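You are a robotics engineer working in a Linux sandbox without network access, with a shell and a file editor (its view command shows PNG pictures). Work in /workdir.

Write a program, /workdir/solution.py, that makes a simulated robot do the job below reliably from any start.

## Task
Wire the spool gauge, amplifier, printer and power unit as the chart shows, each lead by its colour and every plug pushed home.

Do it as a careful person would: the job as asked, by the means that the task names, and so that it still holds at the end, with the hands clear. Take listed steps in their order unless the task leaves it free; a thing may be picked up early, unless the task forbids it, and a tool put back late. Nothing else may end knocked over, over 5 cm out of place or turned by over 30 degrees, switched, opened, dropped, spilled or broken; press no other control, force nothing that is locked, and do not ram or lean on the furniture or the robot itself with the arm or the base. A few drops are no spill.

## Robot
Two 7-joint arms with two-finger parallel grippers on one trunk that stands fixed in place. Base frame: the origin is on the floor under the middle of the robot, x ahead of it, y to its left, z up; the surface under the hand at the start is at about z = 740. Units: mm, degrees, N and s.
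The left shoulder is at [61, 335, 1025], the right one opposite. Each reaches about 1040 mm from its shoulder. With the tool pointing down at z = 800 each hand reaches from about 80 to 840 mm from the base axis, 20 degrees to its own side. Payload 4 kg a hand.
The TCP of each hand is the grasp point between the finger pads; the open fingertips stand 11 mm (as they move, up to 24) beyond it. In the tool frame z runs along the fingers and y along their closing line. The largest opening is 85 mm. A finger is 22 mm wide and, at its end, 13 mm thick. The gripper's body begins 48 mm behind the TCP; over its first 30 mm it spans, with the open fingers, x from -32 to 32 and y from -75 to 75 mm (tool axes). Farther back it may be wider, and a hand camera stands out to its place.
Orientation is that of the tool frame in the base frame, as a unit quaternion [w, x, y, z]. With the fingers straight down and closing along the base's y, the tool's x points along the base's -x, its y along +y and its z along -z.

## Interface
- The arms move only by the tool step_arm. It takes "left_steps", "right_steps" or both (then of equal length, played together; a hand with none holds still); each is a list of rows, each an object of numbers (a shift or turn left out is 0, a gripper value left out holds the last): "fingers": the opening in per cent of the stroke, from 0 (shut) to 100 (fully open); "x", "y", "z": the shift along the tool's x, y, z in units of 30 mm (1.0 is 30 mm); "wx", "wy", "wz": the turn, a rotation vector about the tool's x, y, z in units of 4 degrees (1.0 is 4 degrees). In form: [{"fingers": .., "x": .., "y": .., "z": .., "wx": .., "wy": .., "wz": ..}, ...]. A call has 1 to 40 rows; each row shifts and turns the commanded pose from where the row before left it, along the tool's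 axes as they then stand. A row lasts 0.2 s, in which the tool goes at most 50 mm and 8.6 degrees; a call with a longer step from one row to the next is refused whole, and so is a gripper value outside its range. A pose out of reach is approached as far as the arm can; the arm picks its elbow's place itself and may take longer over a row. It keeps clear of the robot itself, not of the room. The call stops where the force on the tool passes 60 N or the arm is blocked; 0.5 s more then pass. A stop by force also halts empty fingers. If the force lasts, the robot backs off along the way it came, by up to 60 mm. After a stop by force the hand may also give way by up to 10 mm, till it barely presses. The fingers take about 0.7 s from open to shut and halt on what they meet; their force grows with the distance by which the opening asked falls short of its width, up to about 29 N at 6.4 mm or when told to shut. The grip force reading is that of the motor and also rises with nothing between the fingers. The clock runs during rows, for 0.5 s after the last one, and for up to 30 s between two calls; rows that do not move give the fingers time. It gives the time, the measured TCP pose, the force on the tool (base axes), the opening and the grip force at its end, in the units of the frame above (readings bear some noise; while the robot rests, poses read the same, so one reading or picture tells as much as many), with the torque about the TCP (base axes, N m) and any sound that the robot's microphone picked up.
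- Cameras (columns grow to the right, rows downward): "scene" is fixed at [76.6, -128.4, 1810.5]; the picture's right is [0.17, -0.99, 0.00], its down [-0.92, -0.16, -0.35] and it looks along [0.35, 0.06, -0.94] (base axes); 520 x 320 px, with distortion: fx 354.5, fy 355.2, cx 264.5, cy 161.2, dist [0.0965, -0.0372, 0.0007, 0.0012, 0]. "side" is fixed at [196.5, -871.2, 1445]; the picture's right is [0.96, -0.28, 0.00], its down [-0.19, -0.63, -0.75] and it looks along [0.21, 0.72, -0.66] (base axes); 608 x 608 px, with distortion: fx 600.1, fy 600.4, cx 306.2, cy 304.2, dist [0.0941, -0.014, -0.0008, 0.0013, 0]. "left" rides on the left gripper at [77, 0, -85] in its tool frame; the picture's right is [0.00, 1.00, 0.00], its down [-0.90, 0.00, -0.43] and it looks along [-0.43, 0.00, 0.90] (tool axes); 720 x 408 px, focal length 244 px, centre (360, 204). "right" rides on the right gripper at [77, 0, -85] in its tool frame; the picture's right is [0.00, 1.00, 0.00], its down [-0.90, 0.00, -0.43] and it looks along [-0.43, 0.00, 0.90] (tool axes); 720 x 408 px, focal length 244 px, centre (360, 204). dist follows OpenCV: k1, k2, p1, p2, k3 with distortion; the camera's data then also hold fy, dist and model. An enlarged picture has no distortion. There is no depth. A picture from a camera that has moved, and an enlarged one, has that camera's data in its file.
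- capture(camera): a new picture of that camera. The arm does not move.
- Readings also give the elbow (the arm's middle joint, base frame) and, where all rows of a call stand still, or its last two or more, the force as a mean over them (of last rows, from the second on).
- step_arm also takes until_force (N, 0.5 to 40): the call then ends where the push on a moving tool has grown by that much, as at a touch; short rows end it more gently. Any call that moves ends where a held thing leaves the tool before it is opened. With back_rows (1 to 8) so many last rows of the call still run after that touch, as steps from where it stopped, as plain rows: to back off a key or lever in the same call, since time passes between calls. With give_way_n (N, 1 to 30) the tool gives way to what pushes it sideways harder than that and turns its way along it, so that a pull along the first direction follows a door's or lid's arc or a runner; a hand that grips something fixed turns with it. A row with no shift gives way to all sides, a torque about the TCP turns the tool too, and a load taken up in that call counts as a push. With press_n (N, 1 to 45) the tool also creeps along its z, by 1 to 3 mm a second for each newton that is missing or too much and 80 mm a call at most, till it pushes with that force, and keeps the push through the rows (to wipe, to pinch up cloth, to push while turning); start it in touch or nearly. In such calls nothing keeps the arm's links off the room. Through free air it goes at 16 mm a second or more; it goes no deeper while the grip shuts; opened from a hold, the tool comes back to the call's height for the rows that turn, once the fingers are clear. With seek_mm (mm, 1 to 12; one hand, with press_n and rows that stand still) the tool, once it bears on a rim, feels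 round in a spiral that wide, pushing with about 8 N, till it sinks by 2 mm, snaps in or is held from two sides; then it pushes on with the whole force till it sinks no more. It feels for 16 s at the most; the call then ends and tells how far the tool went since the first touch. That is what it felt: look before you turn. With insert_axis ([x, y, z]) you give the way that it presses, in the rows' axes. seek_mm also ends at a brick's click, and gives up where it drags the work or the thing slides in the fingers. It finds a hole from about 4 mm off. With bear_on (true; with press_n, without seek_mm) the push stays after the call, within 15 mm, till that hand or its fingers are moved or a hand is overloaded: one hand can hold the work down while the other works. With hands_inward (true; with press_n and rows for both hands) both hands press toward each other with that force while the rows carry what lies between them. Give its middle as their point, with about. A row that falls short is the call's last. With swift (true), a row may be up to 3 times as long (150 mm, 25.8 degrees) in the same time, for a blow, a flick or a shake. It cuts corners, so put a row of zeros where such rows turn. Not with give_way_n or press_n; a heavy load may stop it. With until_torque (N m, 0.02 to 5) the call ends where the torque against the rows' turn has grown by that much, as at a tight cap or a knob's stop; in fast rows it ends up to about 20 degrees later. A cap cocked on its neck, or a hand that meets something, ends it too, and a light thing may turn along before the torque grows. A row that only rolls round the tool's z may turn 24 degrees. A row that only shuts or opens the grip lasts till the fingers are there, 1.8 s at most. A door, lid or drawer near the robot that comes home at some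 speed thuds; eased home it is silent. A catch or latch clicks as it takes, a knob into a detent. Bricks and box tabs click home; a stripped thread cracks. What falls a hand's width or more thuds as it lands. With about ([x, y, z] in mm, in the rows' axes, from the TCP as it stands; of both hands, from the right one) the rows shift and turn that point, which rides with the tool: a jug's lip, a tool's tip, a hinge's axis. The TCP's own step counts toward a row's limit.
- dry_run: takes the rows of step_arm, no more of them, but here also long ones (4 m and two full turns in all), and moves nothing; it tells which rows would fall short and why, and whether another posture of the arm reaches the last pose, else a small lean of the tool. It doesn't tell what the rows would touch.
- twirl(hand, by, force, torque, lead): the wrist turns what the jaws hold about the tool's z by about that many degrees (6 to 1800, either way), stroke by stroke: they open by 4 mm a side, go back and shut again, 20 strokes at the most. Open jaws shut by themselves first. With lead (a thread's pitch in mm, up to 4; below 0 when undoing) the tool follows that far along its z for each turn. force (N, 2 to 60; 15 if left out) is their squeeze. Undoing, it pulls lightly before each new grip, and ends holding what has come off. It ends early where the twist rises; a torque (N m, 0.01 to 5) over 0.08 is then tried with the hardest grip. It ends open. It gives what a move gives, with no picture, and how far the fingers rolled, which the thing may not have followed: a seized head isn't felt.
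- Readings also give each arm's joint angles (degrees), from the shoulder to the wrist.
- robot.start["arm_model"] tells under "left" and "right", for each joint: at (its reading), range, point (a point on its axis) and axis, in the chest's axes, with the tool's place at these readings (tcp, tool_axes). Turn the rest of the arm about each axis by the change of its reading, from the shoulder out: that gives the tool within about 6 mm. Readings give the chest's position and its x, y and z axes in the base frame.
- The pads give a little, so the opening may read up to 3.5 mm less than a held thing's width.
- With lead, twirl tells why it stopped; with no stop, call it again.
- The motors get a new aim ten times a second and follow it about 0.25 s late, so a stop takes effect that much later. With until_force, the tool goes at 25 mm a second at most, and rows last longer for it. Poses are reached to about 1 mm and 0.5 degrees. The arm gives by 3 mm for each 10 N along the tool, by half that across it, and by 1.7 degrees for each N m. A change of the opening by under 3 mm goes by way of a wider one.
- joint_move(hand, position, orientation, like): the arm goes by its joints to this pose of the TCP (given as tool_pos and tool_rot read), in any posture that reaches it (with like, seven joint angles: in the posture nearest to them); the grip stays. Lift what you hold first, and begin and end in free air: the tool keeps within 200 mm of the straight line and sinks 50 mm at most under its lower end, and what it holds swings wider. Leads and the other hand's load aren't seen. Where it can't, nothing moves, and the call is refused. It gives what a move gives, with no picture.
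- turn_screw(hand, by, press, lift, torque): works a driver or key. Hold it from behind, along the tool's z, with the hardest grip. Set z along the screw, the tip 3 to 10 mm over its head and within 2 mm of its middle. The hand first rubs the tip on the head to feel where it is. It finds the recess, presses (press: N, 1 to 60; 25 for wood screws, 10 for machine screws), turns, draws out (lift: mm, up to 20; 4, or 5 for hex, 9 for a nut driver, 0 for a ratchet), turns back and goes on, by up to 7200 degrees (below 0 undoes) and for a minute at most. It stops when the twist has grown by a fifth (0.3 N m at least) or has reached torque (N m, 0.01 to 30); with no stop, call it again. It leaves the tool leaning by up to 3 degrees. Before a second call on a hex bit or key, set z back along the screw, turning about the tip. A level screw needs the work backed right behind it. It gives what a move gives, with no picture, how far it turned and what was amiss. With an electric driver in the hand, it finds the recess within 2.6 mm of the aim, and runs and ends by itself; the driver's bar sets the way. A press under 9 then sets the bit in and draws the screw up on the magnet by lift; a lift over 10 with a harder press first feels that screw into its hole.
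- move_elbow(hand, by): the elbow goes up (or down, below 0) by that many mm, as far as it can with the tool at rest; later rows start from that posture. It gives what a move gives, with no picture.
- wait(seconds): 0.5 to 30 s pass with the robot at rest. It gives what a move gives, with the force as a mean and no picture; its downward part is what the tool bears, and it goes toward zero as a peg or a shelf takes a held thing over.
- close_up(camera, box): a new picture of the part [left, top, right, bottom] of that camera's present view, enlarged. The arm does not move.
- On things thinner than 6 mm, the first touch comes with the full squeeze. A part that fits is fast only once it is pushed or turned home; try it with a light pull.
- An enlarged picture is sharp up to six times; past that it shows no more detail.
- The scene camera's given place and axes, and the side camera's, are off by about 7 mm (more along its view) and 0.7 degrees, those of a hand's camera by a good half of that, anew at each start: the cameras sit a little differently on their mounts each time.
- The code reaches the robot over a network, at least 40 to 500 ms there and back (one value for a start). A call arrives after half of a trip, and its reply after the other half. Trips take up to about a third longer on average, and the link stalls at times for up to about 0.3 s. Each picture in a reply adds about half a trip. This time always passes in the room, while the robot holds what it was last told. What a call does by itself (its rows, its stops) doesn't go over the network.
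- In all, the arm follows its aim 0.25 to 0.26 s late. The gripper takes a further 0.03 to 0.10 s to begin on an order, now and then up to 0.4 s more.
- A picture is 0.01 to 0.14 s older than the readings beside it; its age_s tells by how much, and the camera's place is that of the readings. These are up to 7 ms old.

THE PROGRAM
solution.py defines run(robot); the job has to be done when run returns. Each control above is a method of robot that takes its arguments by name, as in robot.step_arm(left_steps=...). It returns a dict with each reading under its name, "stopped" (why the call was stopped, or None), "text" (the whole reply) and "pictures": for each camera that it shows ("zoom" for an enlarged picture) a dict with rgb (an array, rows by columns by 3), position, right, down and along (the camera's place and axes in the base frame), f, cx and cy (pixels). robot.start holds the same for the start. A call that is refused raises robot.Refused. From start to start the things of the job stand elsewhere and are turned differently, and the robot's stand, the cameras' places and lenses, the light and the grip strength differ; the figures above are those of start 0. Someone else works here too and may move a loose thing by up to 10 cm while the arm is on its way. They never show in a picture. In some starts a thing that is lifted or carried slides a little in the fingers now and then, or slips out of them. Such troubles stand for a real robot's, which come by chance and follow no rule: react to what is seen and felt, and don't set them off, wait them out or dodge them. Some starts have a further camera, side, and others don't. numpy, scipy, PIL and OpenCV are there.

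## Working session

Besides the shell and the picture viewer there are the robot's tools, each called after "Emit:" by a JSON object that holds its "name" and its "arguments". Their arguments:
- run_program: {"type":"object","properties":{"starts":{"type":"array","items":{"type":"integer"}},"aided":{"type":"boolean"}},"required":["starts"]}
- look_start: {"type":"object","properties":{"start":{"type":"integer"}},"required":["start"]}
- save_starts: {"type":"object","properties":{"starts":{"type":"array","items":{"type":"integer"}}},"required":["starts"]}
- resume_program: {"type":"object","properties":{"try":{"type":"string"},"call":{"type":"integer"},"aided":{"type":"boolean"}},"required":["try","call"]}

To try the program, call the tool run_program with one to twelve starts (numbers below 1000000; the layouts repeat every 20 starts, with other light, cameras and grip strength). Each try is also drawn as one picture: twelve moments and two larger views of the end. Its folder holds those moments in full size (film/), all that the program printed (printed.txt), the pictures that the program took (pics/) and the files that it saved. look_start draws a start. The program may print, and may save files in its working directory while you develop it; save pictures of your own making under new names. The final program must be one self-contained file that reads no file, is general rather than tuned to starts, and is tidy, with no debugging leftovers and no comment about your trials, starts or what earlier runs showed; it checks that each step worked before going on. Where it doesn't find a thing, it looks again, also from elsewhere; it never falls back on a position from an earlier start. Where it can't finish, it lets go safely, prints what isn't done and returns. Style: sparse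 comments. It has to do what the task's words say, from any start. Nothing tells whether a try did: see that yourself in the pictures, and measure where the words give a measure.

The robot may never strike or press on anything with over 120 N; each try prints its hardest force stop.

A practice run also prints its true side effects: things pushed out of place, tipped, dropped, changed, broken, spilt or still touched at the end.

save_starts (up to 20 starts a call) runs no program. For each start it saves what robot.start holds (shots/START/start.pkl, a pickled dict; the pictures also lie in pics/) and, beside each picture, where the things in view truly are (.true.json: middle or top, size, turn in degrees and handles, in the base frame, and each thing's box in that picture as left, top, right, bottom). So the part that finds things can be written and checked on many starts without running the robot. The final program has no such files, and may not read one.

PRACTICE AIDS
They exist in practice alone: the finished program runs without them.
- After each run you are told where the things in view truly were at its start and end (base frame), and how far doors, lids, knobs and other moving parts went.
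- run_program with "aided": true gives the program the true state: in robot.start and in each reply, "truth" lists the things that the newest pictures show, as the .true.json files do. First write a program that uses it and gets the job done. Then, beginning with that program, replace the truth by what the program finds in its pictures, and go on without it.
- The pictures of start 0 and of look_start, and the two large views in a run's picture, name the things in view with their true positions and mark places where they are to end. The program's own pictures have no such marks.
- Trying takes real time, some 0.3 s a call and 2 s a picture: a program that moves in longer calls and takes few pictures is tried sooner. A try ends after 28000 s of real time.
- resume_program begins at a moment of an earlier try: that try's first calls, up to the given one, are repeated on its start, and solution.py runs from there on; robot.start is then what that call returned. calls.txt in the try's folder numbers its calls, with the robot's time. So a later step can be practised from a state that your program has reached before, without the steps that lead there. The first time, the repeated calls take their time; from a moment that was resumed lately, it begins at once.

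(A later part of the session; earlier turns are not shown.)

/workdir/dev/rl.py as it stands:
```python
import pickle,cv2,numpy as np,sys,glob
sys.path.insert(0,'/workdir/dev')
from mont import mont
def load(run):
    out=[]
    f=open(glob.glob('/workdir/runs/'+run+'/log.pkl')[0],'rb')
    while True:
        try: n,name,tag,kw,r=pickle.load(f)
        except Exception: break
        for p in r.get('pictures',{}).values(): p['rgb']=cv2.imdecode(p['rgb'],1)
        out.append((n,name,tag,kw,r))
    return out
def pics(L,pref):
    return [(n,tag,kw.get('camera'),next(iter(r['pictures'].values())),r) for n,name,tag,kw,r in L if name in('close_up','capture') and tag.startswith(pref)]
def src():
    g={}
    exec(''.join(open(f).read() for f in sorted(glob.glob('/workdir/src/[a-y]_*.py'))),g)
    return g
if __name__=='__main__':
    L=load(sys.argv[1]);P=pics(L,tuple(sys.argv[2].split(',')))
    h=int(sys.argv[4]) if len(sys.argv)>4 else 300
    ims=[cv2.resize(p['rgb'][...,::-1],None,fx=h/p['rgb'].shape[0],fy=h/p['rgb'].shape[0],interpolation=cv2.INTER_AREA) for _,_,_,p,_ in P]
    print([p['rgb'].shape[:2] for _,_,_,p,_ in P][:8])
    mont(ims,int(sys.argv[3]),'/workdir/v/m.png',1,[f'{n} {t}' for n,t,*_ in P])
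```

```bash
cd /workdir && sed -n 1,370p src/f_job.py
```

```text
# --------------------------------------------------------------------- job

TILT = 8.0  # the lean keeps the fingers' links off a unit's face
GRIP_BACK = 4.0  # the pads hold a plug this far behind its middle
GRIP_HEIGHT = tip_drop(TILT) + 0.8
OVER_CABLE = 2 * CABLE
TRAVEL_HEIGHT = 125.0
CARRY_HEIGHT = 100.0
DRAG_HEIGHT = 55.0
GRIP_WIDTHS = {"round": 14.8, "small": 12.9, "flat": 18.1, "on edge": 12.0}
HELD_SCORES = {"round": 0.75, "small": 0.62, "flat": 0.42}
WATCH_PLACES = {"left": (-190, 330, 355), "right": (-190, -290, 355)}
# Along the row, the leads to the gauge belong left of this, the others right of it.
DIVIDE = socket_offsets("amplifier")["DATA"] + SOCKET_PITCH / 2
MOST_ROUNDS = 70


class CannotFinish(Exception):
    pass


def other(side):
    return "left" if side == "right" else "right"


def heading_of(vector):
    return np.degrees(np.arctan2(vector[..., 1], vector[..., 0]))


def open_gap(plug):
    return 2 * plug.half + 9


def among(plug, plugs):
    return any(p.colour == plug.colour and np.linalg.norm(p.middle - plug.middle) < 14
               for p in plugs)


def finger_lift(near, plug):
    """How high the fingers must stay for the cables beside the plug; None if it is covered."""
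    def share(layer, xs, ys):
        return near.at(layer, plug.at([[(x, y, 0) for x in xs for y in ys]])).mean()

    along = np.arange(-GRIP_BACK - 14, -GRIP_BACK + 14.1)
    body = np.arange(1 - plug.half, plug.half - 0.9)
    beside = np.arange(plug.half + 1.5, plug.half + 17)
    lift = 0.0
    for colour, layer in near.layers.items():
        own = colour == plug.colour
        for sign in (-1, 1):
            ys = sign * beside[4 if own or colour == "black" else 0:]
            if share(layer, along, ys) < 0.04:
                continue
            thick = cv2.erode(layer, np.ones((15, 15)))
            if share(thick, along, ys + 3 * sign) > 0.02 \
                    or (not own and share(layer, along, body) > 0.05):
                return None
            lift = OVER_CABLE
    return lift


class Hold:
    """How a plug sits in a hand."""

    def __init__(self, side, plug, pose):
        self.side, self.colour, self.kind = side, plug.colour, plug.kind
        self.gap = open_gap(plug)
        self.offset = (plug.middle - pose[:3]) @ tool_axes(*pose[3:])
        self.offset[1] = 0
        self.level_tilt = pose[4] - plug.pitch

    def plug(self, pose):
        return Plug(self.colour, pose[:3] + tool_axes(*pose[3:]) @ self.offset, pose[3],
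                    pose[4] - self.level_tilt, kind=self.kind)

    def pose(self, middle, heading, roll=0.0):
        tilt = np.clip(self.level_tilt, 3, 22)
        return pose_of(middle - tool_axes(heading, tilt, roll) @ self.offset, heading, tilt, roll)


class Wiring:
    """Draws the leads to their sides, then plugs in the inner ends, then the outer ends.

    The inner ends are those at the amplifier. In that order the leads seldom hook each other.
    """

    def __init__(self, robot):
        self.arms = Arms(robot)
        self.station = self.survey = None
        self.wiring = {}  # colour: (inner socket, outer socket)
        self.ends = {}  # colour: {open socket: the loose plug that belongs in it}
        self.table_tones = {}
        self.seated = {}  # socket: (hand that looked, where the plug was seen)
        self.setbacks = dict.fromkeys(COLOURS, 0)  # failed steps since a lead's last good one
        self.draws_left = dict.fromkeys(COLOURS, 2)
        self.snags = []  # plugs whose pick failed where they lay
        self.phantoms = []  # what looked like a plug from afar only
        self.tried = []  # places where a cable was towed or raked

    def run(self):
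        self.turn_wrists_over()
        self.find_units()
        self.read_wiring()
        for _ in range(MOST_ROUNDS):
            if self.open_sockets() and not self.arms.popped:
                self.next_step()
            elif self.inspect_all() and not self.open_sockets():
                return
        raise CannotFinish("too many tries")

    # ---- getting to know the room

    def turn_wrists_over(self):
        for x, y, z in [(390, 300, 1120), (430, 380, 1100), (360, 440, 1140), (470, 300, 1080)] * 2:
            poses = {side: pose_of([x, y * sign, z], 0) for side, sign in SIDES.items()}
            waiting = [side for side in SIDES if not self.arms.in_posture(side)]
            if waiting:
                self.arms.move({side: [poses[side]] for side in SIDES}, gap=STROKE, rest=1)
            for side in waiting:
                self.arms.take_posture(side, poses[side])

    def camera_pose(self, target, heading, back=170.0, up=170.0, tilt=29.0):
        """Puts the camera behind and above this place in the row of sockets."""
        heading += self.station.heading
        camera = self.station.world([0, target, SOCKET_HEIGHT + up]) - ahead(heading) * back
        return pose_of(camera - tool_axes(heading, tilt) @ CAMERA_IN_TOOL, heading, tilt)

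    def shoot_row(self, targets, heading, **stand):
        self.arms.move({s: [self.camera_pose(targets[s], heading, **stand)] for s in SIDES}, rest=1)
        self.arms.settle(*SIDES)
        return [(s, self.arms.look(s, box=[120, 10, 600, 282]).picture) for s in SIDES]

    def find_amplifier(self):
        for side, x, y in [("right", 430, -200), ("right", 350, -120), ("left", 430, 150),
                           ("right", 500, -300), ("left", 350, 300)]:
            away = pose_of([390, 420 * SIDES[other(side)], 1120], 0)
            self.arms.move({side: [pose_of([x, y, 1080], 0, 22)], other(side): [away]}, rest=1)
            station = find_amplifier(self.arms.look(side))
            if station:
                return station
        raise CannotFinish("the amplifier was not found")

    def find_units(self):
        station = self.station = self.find_amplifier()
        shots = []
        for left, right in [(220, -200), (330, -320), (140, -400), (420, -140)]:
            new = self.shoot_row({"left": left, "right": right}, 0, back=200, up=150, tilt=29)
            shots += new
            for name in [n for n in UNITS if n not in station.middles]:
                middle = find_unit([View(picture) for _, picture in new], station, name)
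                if middle is not None:
                    station.middles[name] = middle
            if len(station.middles) == len(UNITS):
                break
        else:
            raise CannotFinish("not every unit was found")
        row = station.local(list(station.middles.values()))[:, 1]
        for heading in (-35, 35):
            shots += self.shoot_row({"left": row.max() - 30, "right": row.min() + 90}, heading)
        shots += self.shoot_row({"left": 130, "right": row.min() + 30}, 0)
        self.survey = Survey(self.watch())
        self.station.outline = table_outline(self.survey.maps)
        self.station, self.arms.fixes = calibrate(shots, station, self.feel_table())
        self.station.outline = table_outline(self.watch())

    def feel_table(self):
        """The table's height, from two touches on bare places that agree."""
        heights = []
        for place in [(-240, -480), (-130, -420), (-200, -300), (-130, -150), (-240, -50)]:
            spot = self.survey.free_spot(self.station.world([*place, 0]))
            pose = pose_of(spot + UP * tip_drop(TILT), self.station.heading, TILT)
            self.arms.move({"right": [moved(pose, UP * 70), moved(pose, UP * 20)]}, gap=24, rest=1)
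            if not self.arms.move({"right": [moved(pose, -UP * 20)]}, speed=3, until_force=4):
                heights = sorted([*heights, self.arms.pose("right")[2] - tip_drop(TILT)])
            self.arms.move({"right": [moved(pose, UP * 70)]})
            if len(heights) > 1 and heights[1] - heights[0] < 1.3:
                return np.mean(heights[:2])
        raise CannotFinish("the table was not felt")

    def read_wiring(self):
        chart = self.station.world([[x, y, z] for x, z in ((150, 60), (280, 300))
                                    for y in (-230, 230)])
        for side, place, tilt in [("right", (-110, 0, 340), 44), ("right", (-150, -50, 340), 40),
                                  ("left", (-110, 30, 340), 42), ("right", (-70, 0, 380), 38)]:
            pose = pose_of(self.station.world(place), self.station.heading, tilt)
            self.arms.move({side: [pose], other(side): [self.aside(other(side))]},
                           gap=STROKE, rest=1)
            wiring = read_chart(self.arms.look(side, chart))
            if wiring:
                self.wiring = {colour: sorted(keys, key=lambda key: key[0] != "amplifier")
                               for colour, keys in wiring.items()}
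                return
        raise CannotFinish("the chart could not be read")

    def watch_pose(self, side):
        return pose_of(self.station.world(WATCH_PLACES[side]), self.station.heading)

    def aside(self, side):
        return pose_of([400, 520 * SIDES[side], self.station.table_z + 355], 0)

    def watch(self, shift=(0, 0, 0)):
        """A map of the table from each hand."""
        self.arms.move({s: [moved(self.watch_pose(s), shift)] for s in SIDES}, rest=2)
        if not any(shift):
            for side in SIDES:
                self.arms.keep_posture(side, self.watch_pose(side))
        maps = [Map(self.arms.look(s, box=[130, 0, 590, 240]), self.station,
                    (-400, -700), (0, 700), 1.25) for s in SIDES]
        self.table_tones = {side: m.table for side, m in zip(SIDES, maps)}
        return maps

    def look_around(self):
        """Finds the loose plugs; looks from elsewhere too if one is missing."""
        maps = []
        for shift in [(0, 0, 0), (50, 90, -60), (-40, -110, 0)]:
            maps += self.watch(shift)
            self.survey = Survey(maps)
            self.ends = {colour: self.loose_plugs(colour) for colour in self.wiring}
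            if sum(map(len, self.ends.values())) == len(self.open_sockets()):
                break

    # ---- choosing what to do

    def open_sockets(self, colour=None):
        return [key for c, keys in self.wiring.items() for key in keys
                if key not in self.seated and colour in (None, c)]

    def side_of(self, colour):
        """1 for a lead that runs to the left of the amplifier, -1 for one to the right."""
        return np.sign(self.station.local(self.station.socket(*self.wiring[colour][1]))[1])

    def loose_plugs(self, colour):
        def misfit(plug, key):
            outward = ahead(plug.heading) @ self.station.axes[:, 1] * self.side_of(colour)
            return np.linalg.norm(plug.middle - self.station.socket(*key)) \
                + 150 * outward * (1 if key[0] == "amplifier" else -1)

        sockets = self.open_sockets(colour)
        if not sockets:
            return {}
        plugs = [p for p in self.survey.plugs(colour) if not among(p, self.phantoms)]
        plugs = plugs[:len(sockets)]
        costs = np.reshape([misfit(p, key) for p in plugs for key in sockets], (-1, len(sockets)))
        return {sockets[k]: plugs[i] for i, k in zip(*linear_sum_assignment(costs))}

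    def steps_for(self, colour):
        """(rank, action) for what could be done next with this lead; low ranks come first."""
        (inner, outer), ends, side = self.wiring[colour], self.ends[colour], self.side_of(colour)
        beside = [c for c in self.wiring if self.side_of(c) == side and c != colour]
        opposite = [c for c in self.wiring if self.side_of(c) != side]
        places = {key: self.station.local(plug.middle) for key, plug in ends.items()}
        clear = {key for key, plug in ends.items() if plug.score > 0.62}
        steps = []
        if inner not in self.seated and outer in clear and self.draws_left[colour] and (
                inner not in clear or (places[inner][1] - DIVIDE) * side < -15):
            depth = -np.mean([places[key][0] for key in clear])
            on_top = any(self.survey.covers(colour, c) for c in beside if len(self.ends[c]) == 2)
            steps.append((depth + 50 * on_top, partial(self.draw_out, ends[outer])))
        if inner in ends:
            depth = -places[inner][0]
            pinned = any(self.survey.covers(c, colour) for c in opposite)
            rank = max(depth - 60, 170 + depth / 10) + 400 * len(steps) + 1000 * pinned
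            steps.append((rank + 150 * (inner not in clear),
                          partial(self.connect, ends[inner], inner)))
        if outer in ends:
            early = any(self.wiring[c][0] not in self.seated for c in [colour, *beside])
            rank = 600 + abs(self.station.local(self.station.socket(*outer))[1]) + 2000 * early
            steps.append((rank + 400 * (outer not in clear),
                          partial(self.connect, ends[outer], outer)))
        if len(ends) < len(self.open_sockets(colour)):
            steps.append((590 if inner in self.seated else 1500,
                          partial(self.fetch_lost_end, colour)))
        steps.sort(key=lambda step: step[0])
        stuck = self.setbacks[colour] - 3
        if steps and stuck > 0:
            return [(steps[0][0] + 150 * stuck, steps[(stuck + 1) // 2 % len(steps)][1])]
        return steps

    def next_step(self):
        self.look_around()
        steps = [(*step, colour) for colour in self.wiring for step in self.steps_for(colour)]
        _, action, colour = min(steps, key=lambda step: step[0])
        self.setbacks[colour] = 0 if action() else self.setbacks[colour] + 1

    # ---- moving about

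    def has_room(self, pose, gap):
        return self.station.clearance(hand_points(pose, gap)).min() > 2

    def reach(self, heading, poses_for, sides):
        """The first (hand, heading) with which all these poses can be reached, or None."""
        heading = self.station.heading + wrap(heading - self.station.heading)
        headings = [heading] + [heading - 360 * np.sign(heading)] * bool(abs(heading) > 110)
        for turned in headings:
            for side in sides:
                if self.arms.can_follow({side: poses_for(turned),
                                         other(side): [self.aside(other(side))]}):
                    return side, turned
        return None

    def sides_for(self, *points):
        """The hands, the handier first: an arm folds up badly close to its own foot."""
        def effort(side):
            distances = self.arms.distance(side, points)
            return max(400 - distances.min(), 0) + 3 * max(distances.max() - 680, 0) \
                + 0.1 * distances.mean()
        return sorted(SIDES, key=effort)

    def go_over(self, side, pose, gap):
        """Brings this hand over the pose at travel height, and the other one out of the way."""
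        paths = {side: [self.raised(pose)], other(side): [self.aside(other(side))]}
        if np.linalg.norm((self.arms.aim[other(side)] - pose)[:3]) < 280:
            self.arms.move({other(side): paths[other(side)]})
        return self.arms.move(paths, gap=gap, rest=2)

    def raised(self, pose, height=TRAVEL_HEIGHT):
        return moved(pose, UP * (self.station.table_z + height - pose[2]))

    def lower(self, side, pose):
        """Goes down gently to the pose; gives the height at which the hand came to rest over it."""
        start = self.arms.aim[side]
        if np.abs(start - moved(pose, UP * 25)).max() > 2:
            over = moved(pose, UP * max(25, start[2] - pose[2] - 25))
            self.arms.move({side: [over, moved(pose, UP * 25)]}, speed=35, rest=1)
        if not self.arms.move({side: [pose]}, speed=4, until_force=4):
            self.arms.move({side: [moved(self.arms.aim[side], UP * 0.8)]}, speed=4)
        return self.arms.pose(side)[2] - pose[2]

    def let_go(self, side, gap):
        self.arms.grip(side, gap)
        pose = self.arms.aim[side]
        self.arms.move({side: [moved(pose, UP * 20), self.raised(pose, 140)]}, speed=35, rest=1)

    # ---- picking a plug up

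    def grip_pose(self, plug, heading=None):
        heading = plug.heading if heading is None else heading
        back = GRIP_BACK + (GRIP_HEIGHT - plug.height) * np.tan(np.radians(TILT))
        return self.raised(pose_of(plug.middle - ahead(heading) * back, heading, TILT), GRIP_HEIGHT)

    def plan_pick(self, plug, goal):
        """(hand, its heading, whether it can go on to the goal), or None."""
        def picking(heading, *after):
            grip = self.grip_pose(plug, heading)
            return [self.raised(grip), grip, self.raised(grip), *after]

        if among(plug, self.snags) or not self.station.on_table(plug.middle, 10):
            return None
        sides = self.sides_for(plug.middle, goal[:3])
        for turn, after in [(0, [goal]), (0, []), (180, [])]:
            plan = self.has_room(self.grip_pose(plug, plug.heading + turn), open_gap(plug)) \
                and self.reach(plug.heading + turn, lambda h: picking(h, *after), sides)
            if plan:
                return *plan, bool(after)
        return None

    def take(self, plug, goal):
        """A hold on the plug by a hand that reaches the goal; else it betters the plug's place."""
        for _ in range(3):
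            plan = self.plan_pick(plug, goal)
            if not plan:
                break
            side, heading, direct = plan
            self.go_over(side, moved(self.grip_pose(plug, heading), ahead(heading) * 20),
                         open_gap(plug))
            seen, near = self.look_closely(side, plug)
            if seen is None:
                self.phantoms.append(plug)
```

```bash
cd /workdir && sed -n 371,710p src/f_job.py; cat dev/tr.sh; cat dev/top.py
```

```text
                return None
            turn = wrap(seen.heading - plug.heading)
            settled = np.linalg.norm(seen.middle - plug.middle) < 20 and abs(turn) < 25
            plug, target = seen, Plug(seen.colour, seen.middle, heading + turn, kind=seen.kind)
            if not settled or not self.has_room(self.grip_pose(target), open_gap(plug)):
                continue
            lift = finger_lift(near, target)
            if lift is None:
                break
            hold = self.pick(side, target, lift)
            if hold is None:
                self.snags.append(plug)
            elif hold.kind == "on edge":
                self.lay_flat(hold)
            elif direct:
                return hold
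            else:
                self.set_aside(hold, plug, goal[:3], wrap(target.heading - plug.heading))
            return None
        self.shift_lead(plug)
        return None

    def look_closely(self, side, guess):
        """The plug as the hand above it sees it (or None), and a map of what lies around it."""
        view = self.arms.look(side, guess.at([[x, y, 0] for x in (-55, 55) for y in (-60, 60)]))
        centre = self.station.local(guess.middle)[:2]
        near = Map(view, self.station, centre - 90, centre + 90, 0.5)
        rough = [p for p in near.plugs(guess.colour)
                 if np.linalg.norm(p.middle - guess.middle) < 50][:1]
        kinds = [kind_of(guess.colour)] + ["on edge"] * (kind_of(guess.colour) == "flat")
        starts = [Plug(p.colour, view.onto(p.middle, self.station.table_z + PLUG_SIZES[kind][1]),
                       p.heading + turn, kind=kind)
                  for p in rough for turn in (0, 180) for kind in kinds]
        fits = [fit_plug(view, self.table_tones[side], p, [4, 2, 0.7, 4, 2]) for p in starts]
        return max(fits, key=lambda plug: plug.score, default=None), near

    def holds(self, hold):
        return abs(self.arms.width(hold.side) - GRIP_WIDTHS[hold.kind]) < 1.1

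    def pick(self, side, plug, lift):
        pose = self.grip_pose(plug)
        kinds = ["flat", "on edge"] if kind_of(plug.colour) == "flat" else [plug.kind]
        for height in sorted({lift, OVER_CABLE}):
            if height + self.lower(side, moved(pose, UP * height)) > OVER_CABLE + 1.6:
                break
            self.arms.grip(side, 0)
            for kind in kinds:
                lying = self.raised(pose_of(plug.middle, 0), PLUG_SIZES[kind][1])[:3]
                hold = Hold(side, Plug(plug.colour, lying, plug.heading, kind=kind),
                            self.arms.pose(side))
                if self.holds(hold):
                    return hold
            self.arms.grip(side, open_gap(plug))
        self.let_go(side, open_gap(plug))
        return None

    def carry(self, hold, target, height=CARRY_HEIGHT):
        """Lifts the plug and takes it round in front of the units; true if it is still held."""
        top = self.raised(self.arms.aim[hold.side], height)
        back = max(0, self.station.local(top[:3])[0] + 80)
        path = [top, moved(top, -self.station.axes[:, 0] * back), target]
        self.arms.move({hold.side: path}, speed=30, rest=2)
        return self.holds(hold)

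    def put_down(self, hold, spot, turn=0.0, height=CARRY_HEIGHT):
        """Lays the plug on the spot, turned by that much from the sockets' direction."""
        plug = hold.plug(self.arms.aim[hold.side])
        pose = hold.pose(spot + UP * (plug.height + 1.5), self.station.heading + turn)
        held = self.carry(hold, self.raised(pose, height), height)
        if held:
            self.lower(hold.side, pose)
        self.let_go(hold.side, hold.gap)
        return held

    def set_aside(self, hold, origin, goal, twist=0.0):
        """Lays the plug down half way to the goal; twist is the hand's turn against the plug."""
        turn = wrap(origin.heading - self.station.heading) / 2
        spot = self.survey.free_spot((origin.middle + goal) / 2, hold.colour)
        self.put_down(hold, spot, wrap(turn + twist))

    def lay_flat(self, hold):
        """Rolls a flat plug that stands on edge over, each time the other way."""
        side = hold.side
        plug = hold.plug(self.arms.aim[side])
        spot = self.survey.free_spot(plug.middle, plug.colour)
        sign = 1 if self.setbacks[hold.colour] % 2 else -1
        for roll in (55 * sign, -55 * sign, 0):
            pose = hold.pose(spot + UP * 27, plug.heading, roll)
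            path = [self.raised(self.arms.aim[side], DRAG_HEIGHT), moved(pose, UP * 25), pose]
            if not roll or self.has_room(pose, hold.gap) and self.arms.can_follow({side: path}):
                break
        self.arms.move({side: path}, speed=25, rest=1)
        self.arms.grip(side, hold.gap)
        away = moved(pose, -40 * tool_axes(*pose[3:])[:, 2])
        upright = self.raised(pose_of(away[:3], plug.heading, TILT))
        self.arms.move({side: [away, upright]}, speed=30, rest=1)

    def draw_out(self, plug):
        """Draws a lead by its outer plug until its inner plug lies on its own side."""
        sign, lane = self.side_of(plug.colour), self.station.local(plug.middle)[0]
        end = self.station.world([lane, DIVIDE + sign * (20 + LEAD_LENGTHS[plug.kind]), 0])
        spot = self.survey.free_spot(end, plug.colour, self.station.axes[:, 1] * sign)
        goal = pose_of(spot + UP * GRIP_HEIGHT, self.station.heading + 70 * sign, TILT)
        hold = self.take(plug, goal)
        done = bool(hold) and self.put_down(hold, spot, 70 * sign, DRAG_HEIGHT)
        self.draws_left[plug.colour] -= done
        return done

    # ---- plugging in

    def connect(self, plug, key):
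        socket = self.station.socket(*key)
        goal = pose_of(socket + UP * 18 - self.station.axes[:, 0] * 15, self.station.heading, TILT)
        self.draws_left[plug.colour] = 0
        hold = self.take(plug, goal)
        return bool(hold) and self.deliver(hold, key)

    def check_hold(self, hold):
        """The hold as the hand's camera shows it, or None if it is no good for plugging in."""
        pose = self.arms.pose(hold.side)
        expected = hold.plug(pose)
        view = self.arms.look(hold.side, expected.at([[-45, -15, 0], [50, 15, 0]]))
        seen = fit_plug(view, self.table_tones[hold.side], expected, [3, 1, 1.5, 1, 4])
        if seen.score < HELD_SCORES[hold.kind] - 0.05 * self.setbacks[hold.colour]:
            return None
        if abs(seen.pitch - expected.pitch) < 9:
            shift = view.project(seen.middle) - view.project(expected.middle)
            if abs(shift[1]) < 3 * view.scale(seen.middle):
                return hold
            seen.pitch = expected.pitch
        hold = Hold(hold.side, seen, pose)
        return hold if abs(hold.level_tilt - TILT) < 13 and hold.offset[0] < 0 else None

    def deliver(self, hold, key):
        side, socket, axis = hold.side, self.station.socket(*key), self.station.axes[:, 0]

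        def before(distance, height=0.0):
            middle = socket - axis * (BODY + PLUG_SIZES[hold.kind][2] + distance) + UP * height
            return hold.pose(middle, self.station.heading)

        origin = hold.plug(self.arms.aim[side])
        held = self.carry(hold, before(65, 35))
        for seek in (4, 7):
            checked = held and self.check_hold(hold)
            if not checked:
                break
            hold = checked
            self.arms.move({side: [before(14, 8), before(7)]}, speed=20, rest=1)
            self.arms.move({side: [before(3)]}, speed=6, rest=1)
            if self.holds(hold) and self.push_home(hold, seek):
                self.let_go(side, hold.gap)
                return self.confirm(side, hold.colour, key)
            self.arms.move({side: [moved(self.arms.aim[side], -axis * 22), before(65, 35)]},
                           speed=15, rest=2)
            held = self.holds(hold)
        if held:
            self.set_aside(hold, origin, socket - axis * 140)
        else:
            self.let_go(side, hold.gap)
        return False

    def push_home(self, hold, seek):
        """True once the plug is heard to snap in."""
        self.arms.press(hold.side, self.station.axes[:, 0], 22, seek)
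        if self.arms.reply["stopped"] and self.holds(hold) and not self.arms.heard("snap"):
            self.arms.press(hold.side, self.station.axes[:, 0], 28, 1)
        return self.arms.heard("snap")

    def look_at_socket(self, side, colour, key):
        """The plug of this colour that stands in the socket, or None."""
        socket = self.station.socket(*key)
        home = Plug(colour, socket - self.station.axes[:, 0] * BODY, self.station.heading)
        for shift in [(-30, 0, 0), (0, 35, 0)]:
            pose = pose_of(socket + self.station.axes @ shift, self.station.heading, TILT)
            self.arms.move({side: [self.raised(pose, 140)]}, rest=2)
            view = self.arms.look(side, home.at([[-45, -40, 0], [25, 40, 0]]))
            plug = fit_plug(view, self.table_tones[side], home, [4, 1.2, 0.3, 1, 1], with_pin=False)
            if plug.score > 0.55:
                return plug
        return None

    def confirm(self, side, colour, key):
        plug = self.look_at_socket(side, colour, key)
        if plug:
            self.seated[key] = side, plug.middle
            self.station.taken.add(key)
        return plug is not None

    def inspect_all(self):
        """Looks at every seated plug again, and pushes home any that has worked loose."""
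        colours = {key: colour for colour, keys in self.wiring.items() for key in keys}
        axis, sound = self.station.axes[:, 0], True
        self.arms.popped = False
        for side in SIDES:
            own = [key for key, (hand, _) in self.seated.items() if hand == side]
            self.arms.move({other(side): [self.aside(other(side))]})
            for key in sorted(own, key=lambda k: -SIDES[side] * self.station.socket(*k)[1]):
                plug = self.look_at_socket(side, colours[key], key)
                if plug and (self.seated[key][1] - plug.middle) @ axis < 1.5:
                    continue
                sound = False
                del self.seated[key]
                self.station.taken.discard(key)
                if plug:
                    self.reseat(side, plug, key)
        return sound

    def reseat(self, side, plug, key):
        pose = moved(self.grip_pose(plug), UP * (SOCKET_HEIGHT - plug.height - 2))
        self.arms.grip(side, open_gap(plug))
        self.lower(side, pose)
        self.arms.grip(side, 0)
        hold = Hold(side, plug, self.arms.pose(side))
        self.arms.move({side: [moved(self.arms.aim[side], -self.station.axes[:, 0] * 22)]}, speed=8)
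        self.arms.popped = False
        self.deliver(hold, key)

    # ---- moving a lead whose plug cannot be gripped

    def shift_lead(self, plug):
        self.snags = [p for p in self.snags if p.colour != plug.colour]
        boot = plug.at([-BODY - 9, 0, 0])
        path = self.survey.trace(plug.colour, boot, plug.heading + 180, 420)
        path = np.concatenate([plug.at([[-x, 0, 0] for x in (0, 6, 12, 18)]), path])
        cramped = self.station.local(plug.middle)[0] > -70
        done = cramped and (self.tow(plug.colour, path[:22], 400) or self.rake(path[:30]))
        if not (done or self.tow(plug.colour, path)):
            self.phantoms.append(plug)

    def fetch_lost_end(self, colour):
        """Shifts the cable where it goes out of sight."""
        self.phantoms = [p for p in self.phantoms if p.colour != colour]
        known = [self.station.socket(*key) for key in self.wiring[colour] if key in self.seated] \
            + [plug.middle for plug in self.ends[colour].values()] + [self.station.world([0, 0, 0])]
        self.tow(colour, self.survey.trace_back(colour, known[0]))

    def may_back_up(self, colour, start, direction):
        """False if the stiff cable, moved this way, could push its far plug off the table."""
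        for plug in self.ends[colour].values():
            if np.linalg.norm((plug.middle - start)[:2]) > 80:
                return self.station.on_table(plug.middle + 80 * direction, 25)
        return len(self.open_sockets(colour)) < 2 or not self.station.on_table(start, 100)

    def drawback(self, point):
        """A cost for setting the fingers down where they were before, or among hanging cables."""
        x, y, _ = self.station.local(point)
        rows = [self.station.local(self.station.socket(*key))[1] for key in self.seated]
        return 300 * sum(np.linalg.norm((point - p)[:2]) < 22 for p in self.tried[-6:]) \
            + 3 * max(0, x + 125) * any(abs(y - row) < 50 for row in rows)

    def tow(self, colour, path, most_cost=np.inf):
        """Grips the cable near the start of the path, and draws that end to a free place."""
        gap, others = 20, self.survey.others(colour)
        pads = np.array([[(x, y, 0) for x in range(-14, 15, 2) for y in range(-24, 25, 2)]], float)
        spots = []
        for i in range(7, len(path) - 2):
            heading = heading_of(path[i - 2] - path[i + 2])
            heading -= 180 * round((heading - self.station.heading) / 180)
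            pose = self.raised(pose_of(path[i], heading), FINGER_REACH + 0.8)
            clutter = self.survey.grid.at(others, path[i] + pads @ frame(heading).T).mean()
            cost = 6 * i + 7000 * clutter + self.drawback(path[i])
            if cost < most_cost and self.has_room(pose, gap) and self.station.on_table(path[i], 10):
                spots.append((cost, pose))
        for _, pose in sorted(spots, key=lambda spot: spot[0])[:24:2]:
            pull = unit((pose[:3] - path[0]) * [1, 1, 0])
            if not self.may_back_up(colour, path[0], pull):
                pull = -pull
            end = moved(pose, (self.survey.free_spot(path[0] + pull * 55, colour, pull) - path[0])
                        * [1, 1, 0])
            while not (self.has_room(end, gap) and self.station.on_table(end[:3], 25)) \
                    and np.linalg.norm(end - pose) > 30:
                end = pose + 0.85 * (end - pose)
            plan = self.reach(pose[3], lambda _: [self.raised(pose), pose, end],
                              self.sides_for(pose[:3]))
            if not plan:
                continue
            side = plan[0]
            self.tried.append(pose[:3])
            self.go_over(side, pose, gap)
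            if self.lower(side, pose) < 2.5 and 1 < self.arms.grip(side, 0) < 9:
                path = [moved(pose, UP * 20 + pull * 15), moved(end, UP * 20), moved(end, UP * 4)]
                guard = {"until_force": 7} if self.seated else {}
                self.arms.move({side: path}, speed=20, **guard)
            self.let_go(side, gap)
            return True
        return False

    def rake(self, path):
        """Sets the shut fingers down between the lead and the units, and draws the lead away."""
        tilt, axis = 22.0, self.station.axes[:, 0]
        axes = tool_axes(self.station.heading, tilt)
        corner = axes @ [FINGER_HALF_WIDTH, 0, FINGER_REACH]
        nearest = -2 * FINGER_HALF_WIDTH * np.cos(np.radians(tilt)) - 2.5
        spots = []
        for i, (x, y, _) in enumerate(self.station.local(path)):
            wanted = x + 4 + np.interp(i, [3, 7], [9, CABLE])
            pose = pose_of(self.station.world([min(wanted + 2, nearest), y, 0]) - corner,
                           self.station.heading, tilt)
            cost = 6 * i + 25 * max(0, wanted - nearest) + self.drawback(pose[:3])
            if cost < 600 and all(self.has_room(moved(pose, UP * z), 0) for z in (20, 40)):
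                spots.append((cost, pose))
        for _, pose in sorted(spots, key=lambda spot: spot[0])[:6]:
            plan = self.reach(pose[3], lambda _: [self.raised(pose), pose], self.sides_for(pose[:3]))
            if not plan:
                continue
            side = plan[0]
            self.tried.append(pose[:3])
            self.go_over(side, pose, 0)
            if self.lower(side, moved(pose, -UP)) < 18:
                down = moved(self.arms.aim[side], -UP * 1.5)
                distance = np.clip(self.station.local(down[:3])[0] + 92, 30, None)
                self.arms.move({side: [down, moved(down, -axis * distance)]}, speed=8)
            self.let_go(side, 0)
            return True
        return False

    # ---- the end

    def withdraw(self):
        if not self.station:
            return
        for side in SIDES:
            if self.arms.pose(side)[2] < self.station.table_z + 135:
                self.arms.aim[side] = self.arms.pose(side)
                self.let_go(side, 28)
        self.arms.move({side: [self.watch_pose(side)] for side in SIDES}, rest=1)


def run(robot):
    job = Wiring(robot)
    try:
        job.run()
    except (CannotFinish, robot.Refused) as trouble:
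        print("Not finished:", trouble)
        for name, label in job.open_sockets():
            print(f"No plug is home in socket {label} of the {name}.")
    job.withdraw()
#!/bin/sh
# short trace
grep -v '^   #' runs/$1/trace.txt | grep -v 'loose_plugs\|fit_plug\|shoot_row\|watch\|carry -> True\|look_at_socket  \|check_hold  \|look_closely  \|lower -> -\?0\|push_home  \|connect ->\|deliver ->\|pick  \|deliver  \|table_outline\|read_\|push_home -> True' | cut -c1-130 | sed 's/p0.0 //; s/  */ /g'
"""python3 dev/top.py RUN from to [cols] [every] : top-down mosaics of the watch pictures"""
import sys; sys.path.insert(0,'/workdir/dev')
from rl import *
run=sys.argv[1];a,b=int(sys.argv[2]),int(sys.argv[3]);cols=int(sys.argv[4]) if len(sys.argv)>4 else 3
every=int(sys.argv[5]) if len(sys.argv)>5 else 1
g=src();L=load(run)
sv,fixes=pickle.load(open(f'/workdir/runs/{run}/cal.pkl','rb'))
st=g['Station'](sv['middles'],sv['heading'])
P=[p for p in pics(L,('watch',)) if a<=p[0]<=b]
pairs=[(p,q) for p,q in zip(P,P[1:]) if p[2]=='left' and q[2]=='right' and q[0]==p[0]+1][::every]
step=1.9 if cols>2 else 1.3
x,y=np.meshgrid(np.arange(sv['middles']['amplifier'][0]+50,sv['middles']['amplifier'][0]-380,-step),np.arange(560,-640,-step),indexing='ij')
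grid=np.stack([x,y,0*x+746],-1)
ims=[];labs=[]
for p,q in pairs:
    o=[]
    for r in (p,q):
        v=g['View'](r[3],fixes[r[2]]); o.append((v.sample(v.rgb,grid)*v.shows(grid)[...,None],np.linalg.norm(grid-v.position,axis=-1)+1e4*~v.shows(grid)))
    ims.append(np.where((o[0][1]<o[1][1])[...,None],o[0][0],o[1][0])[...,::-1].astype(np.uint8).copy());labs.append(str(q[0]))
mont(ims,cols,'/workdir/v/m.png',1,labs)
print(len(ims))
```

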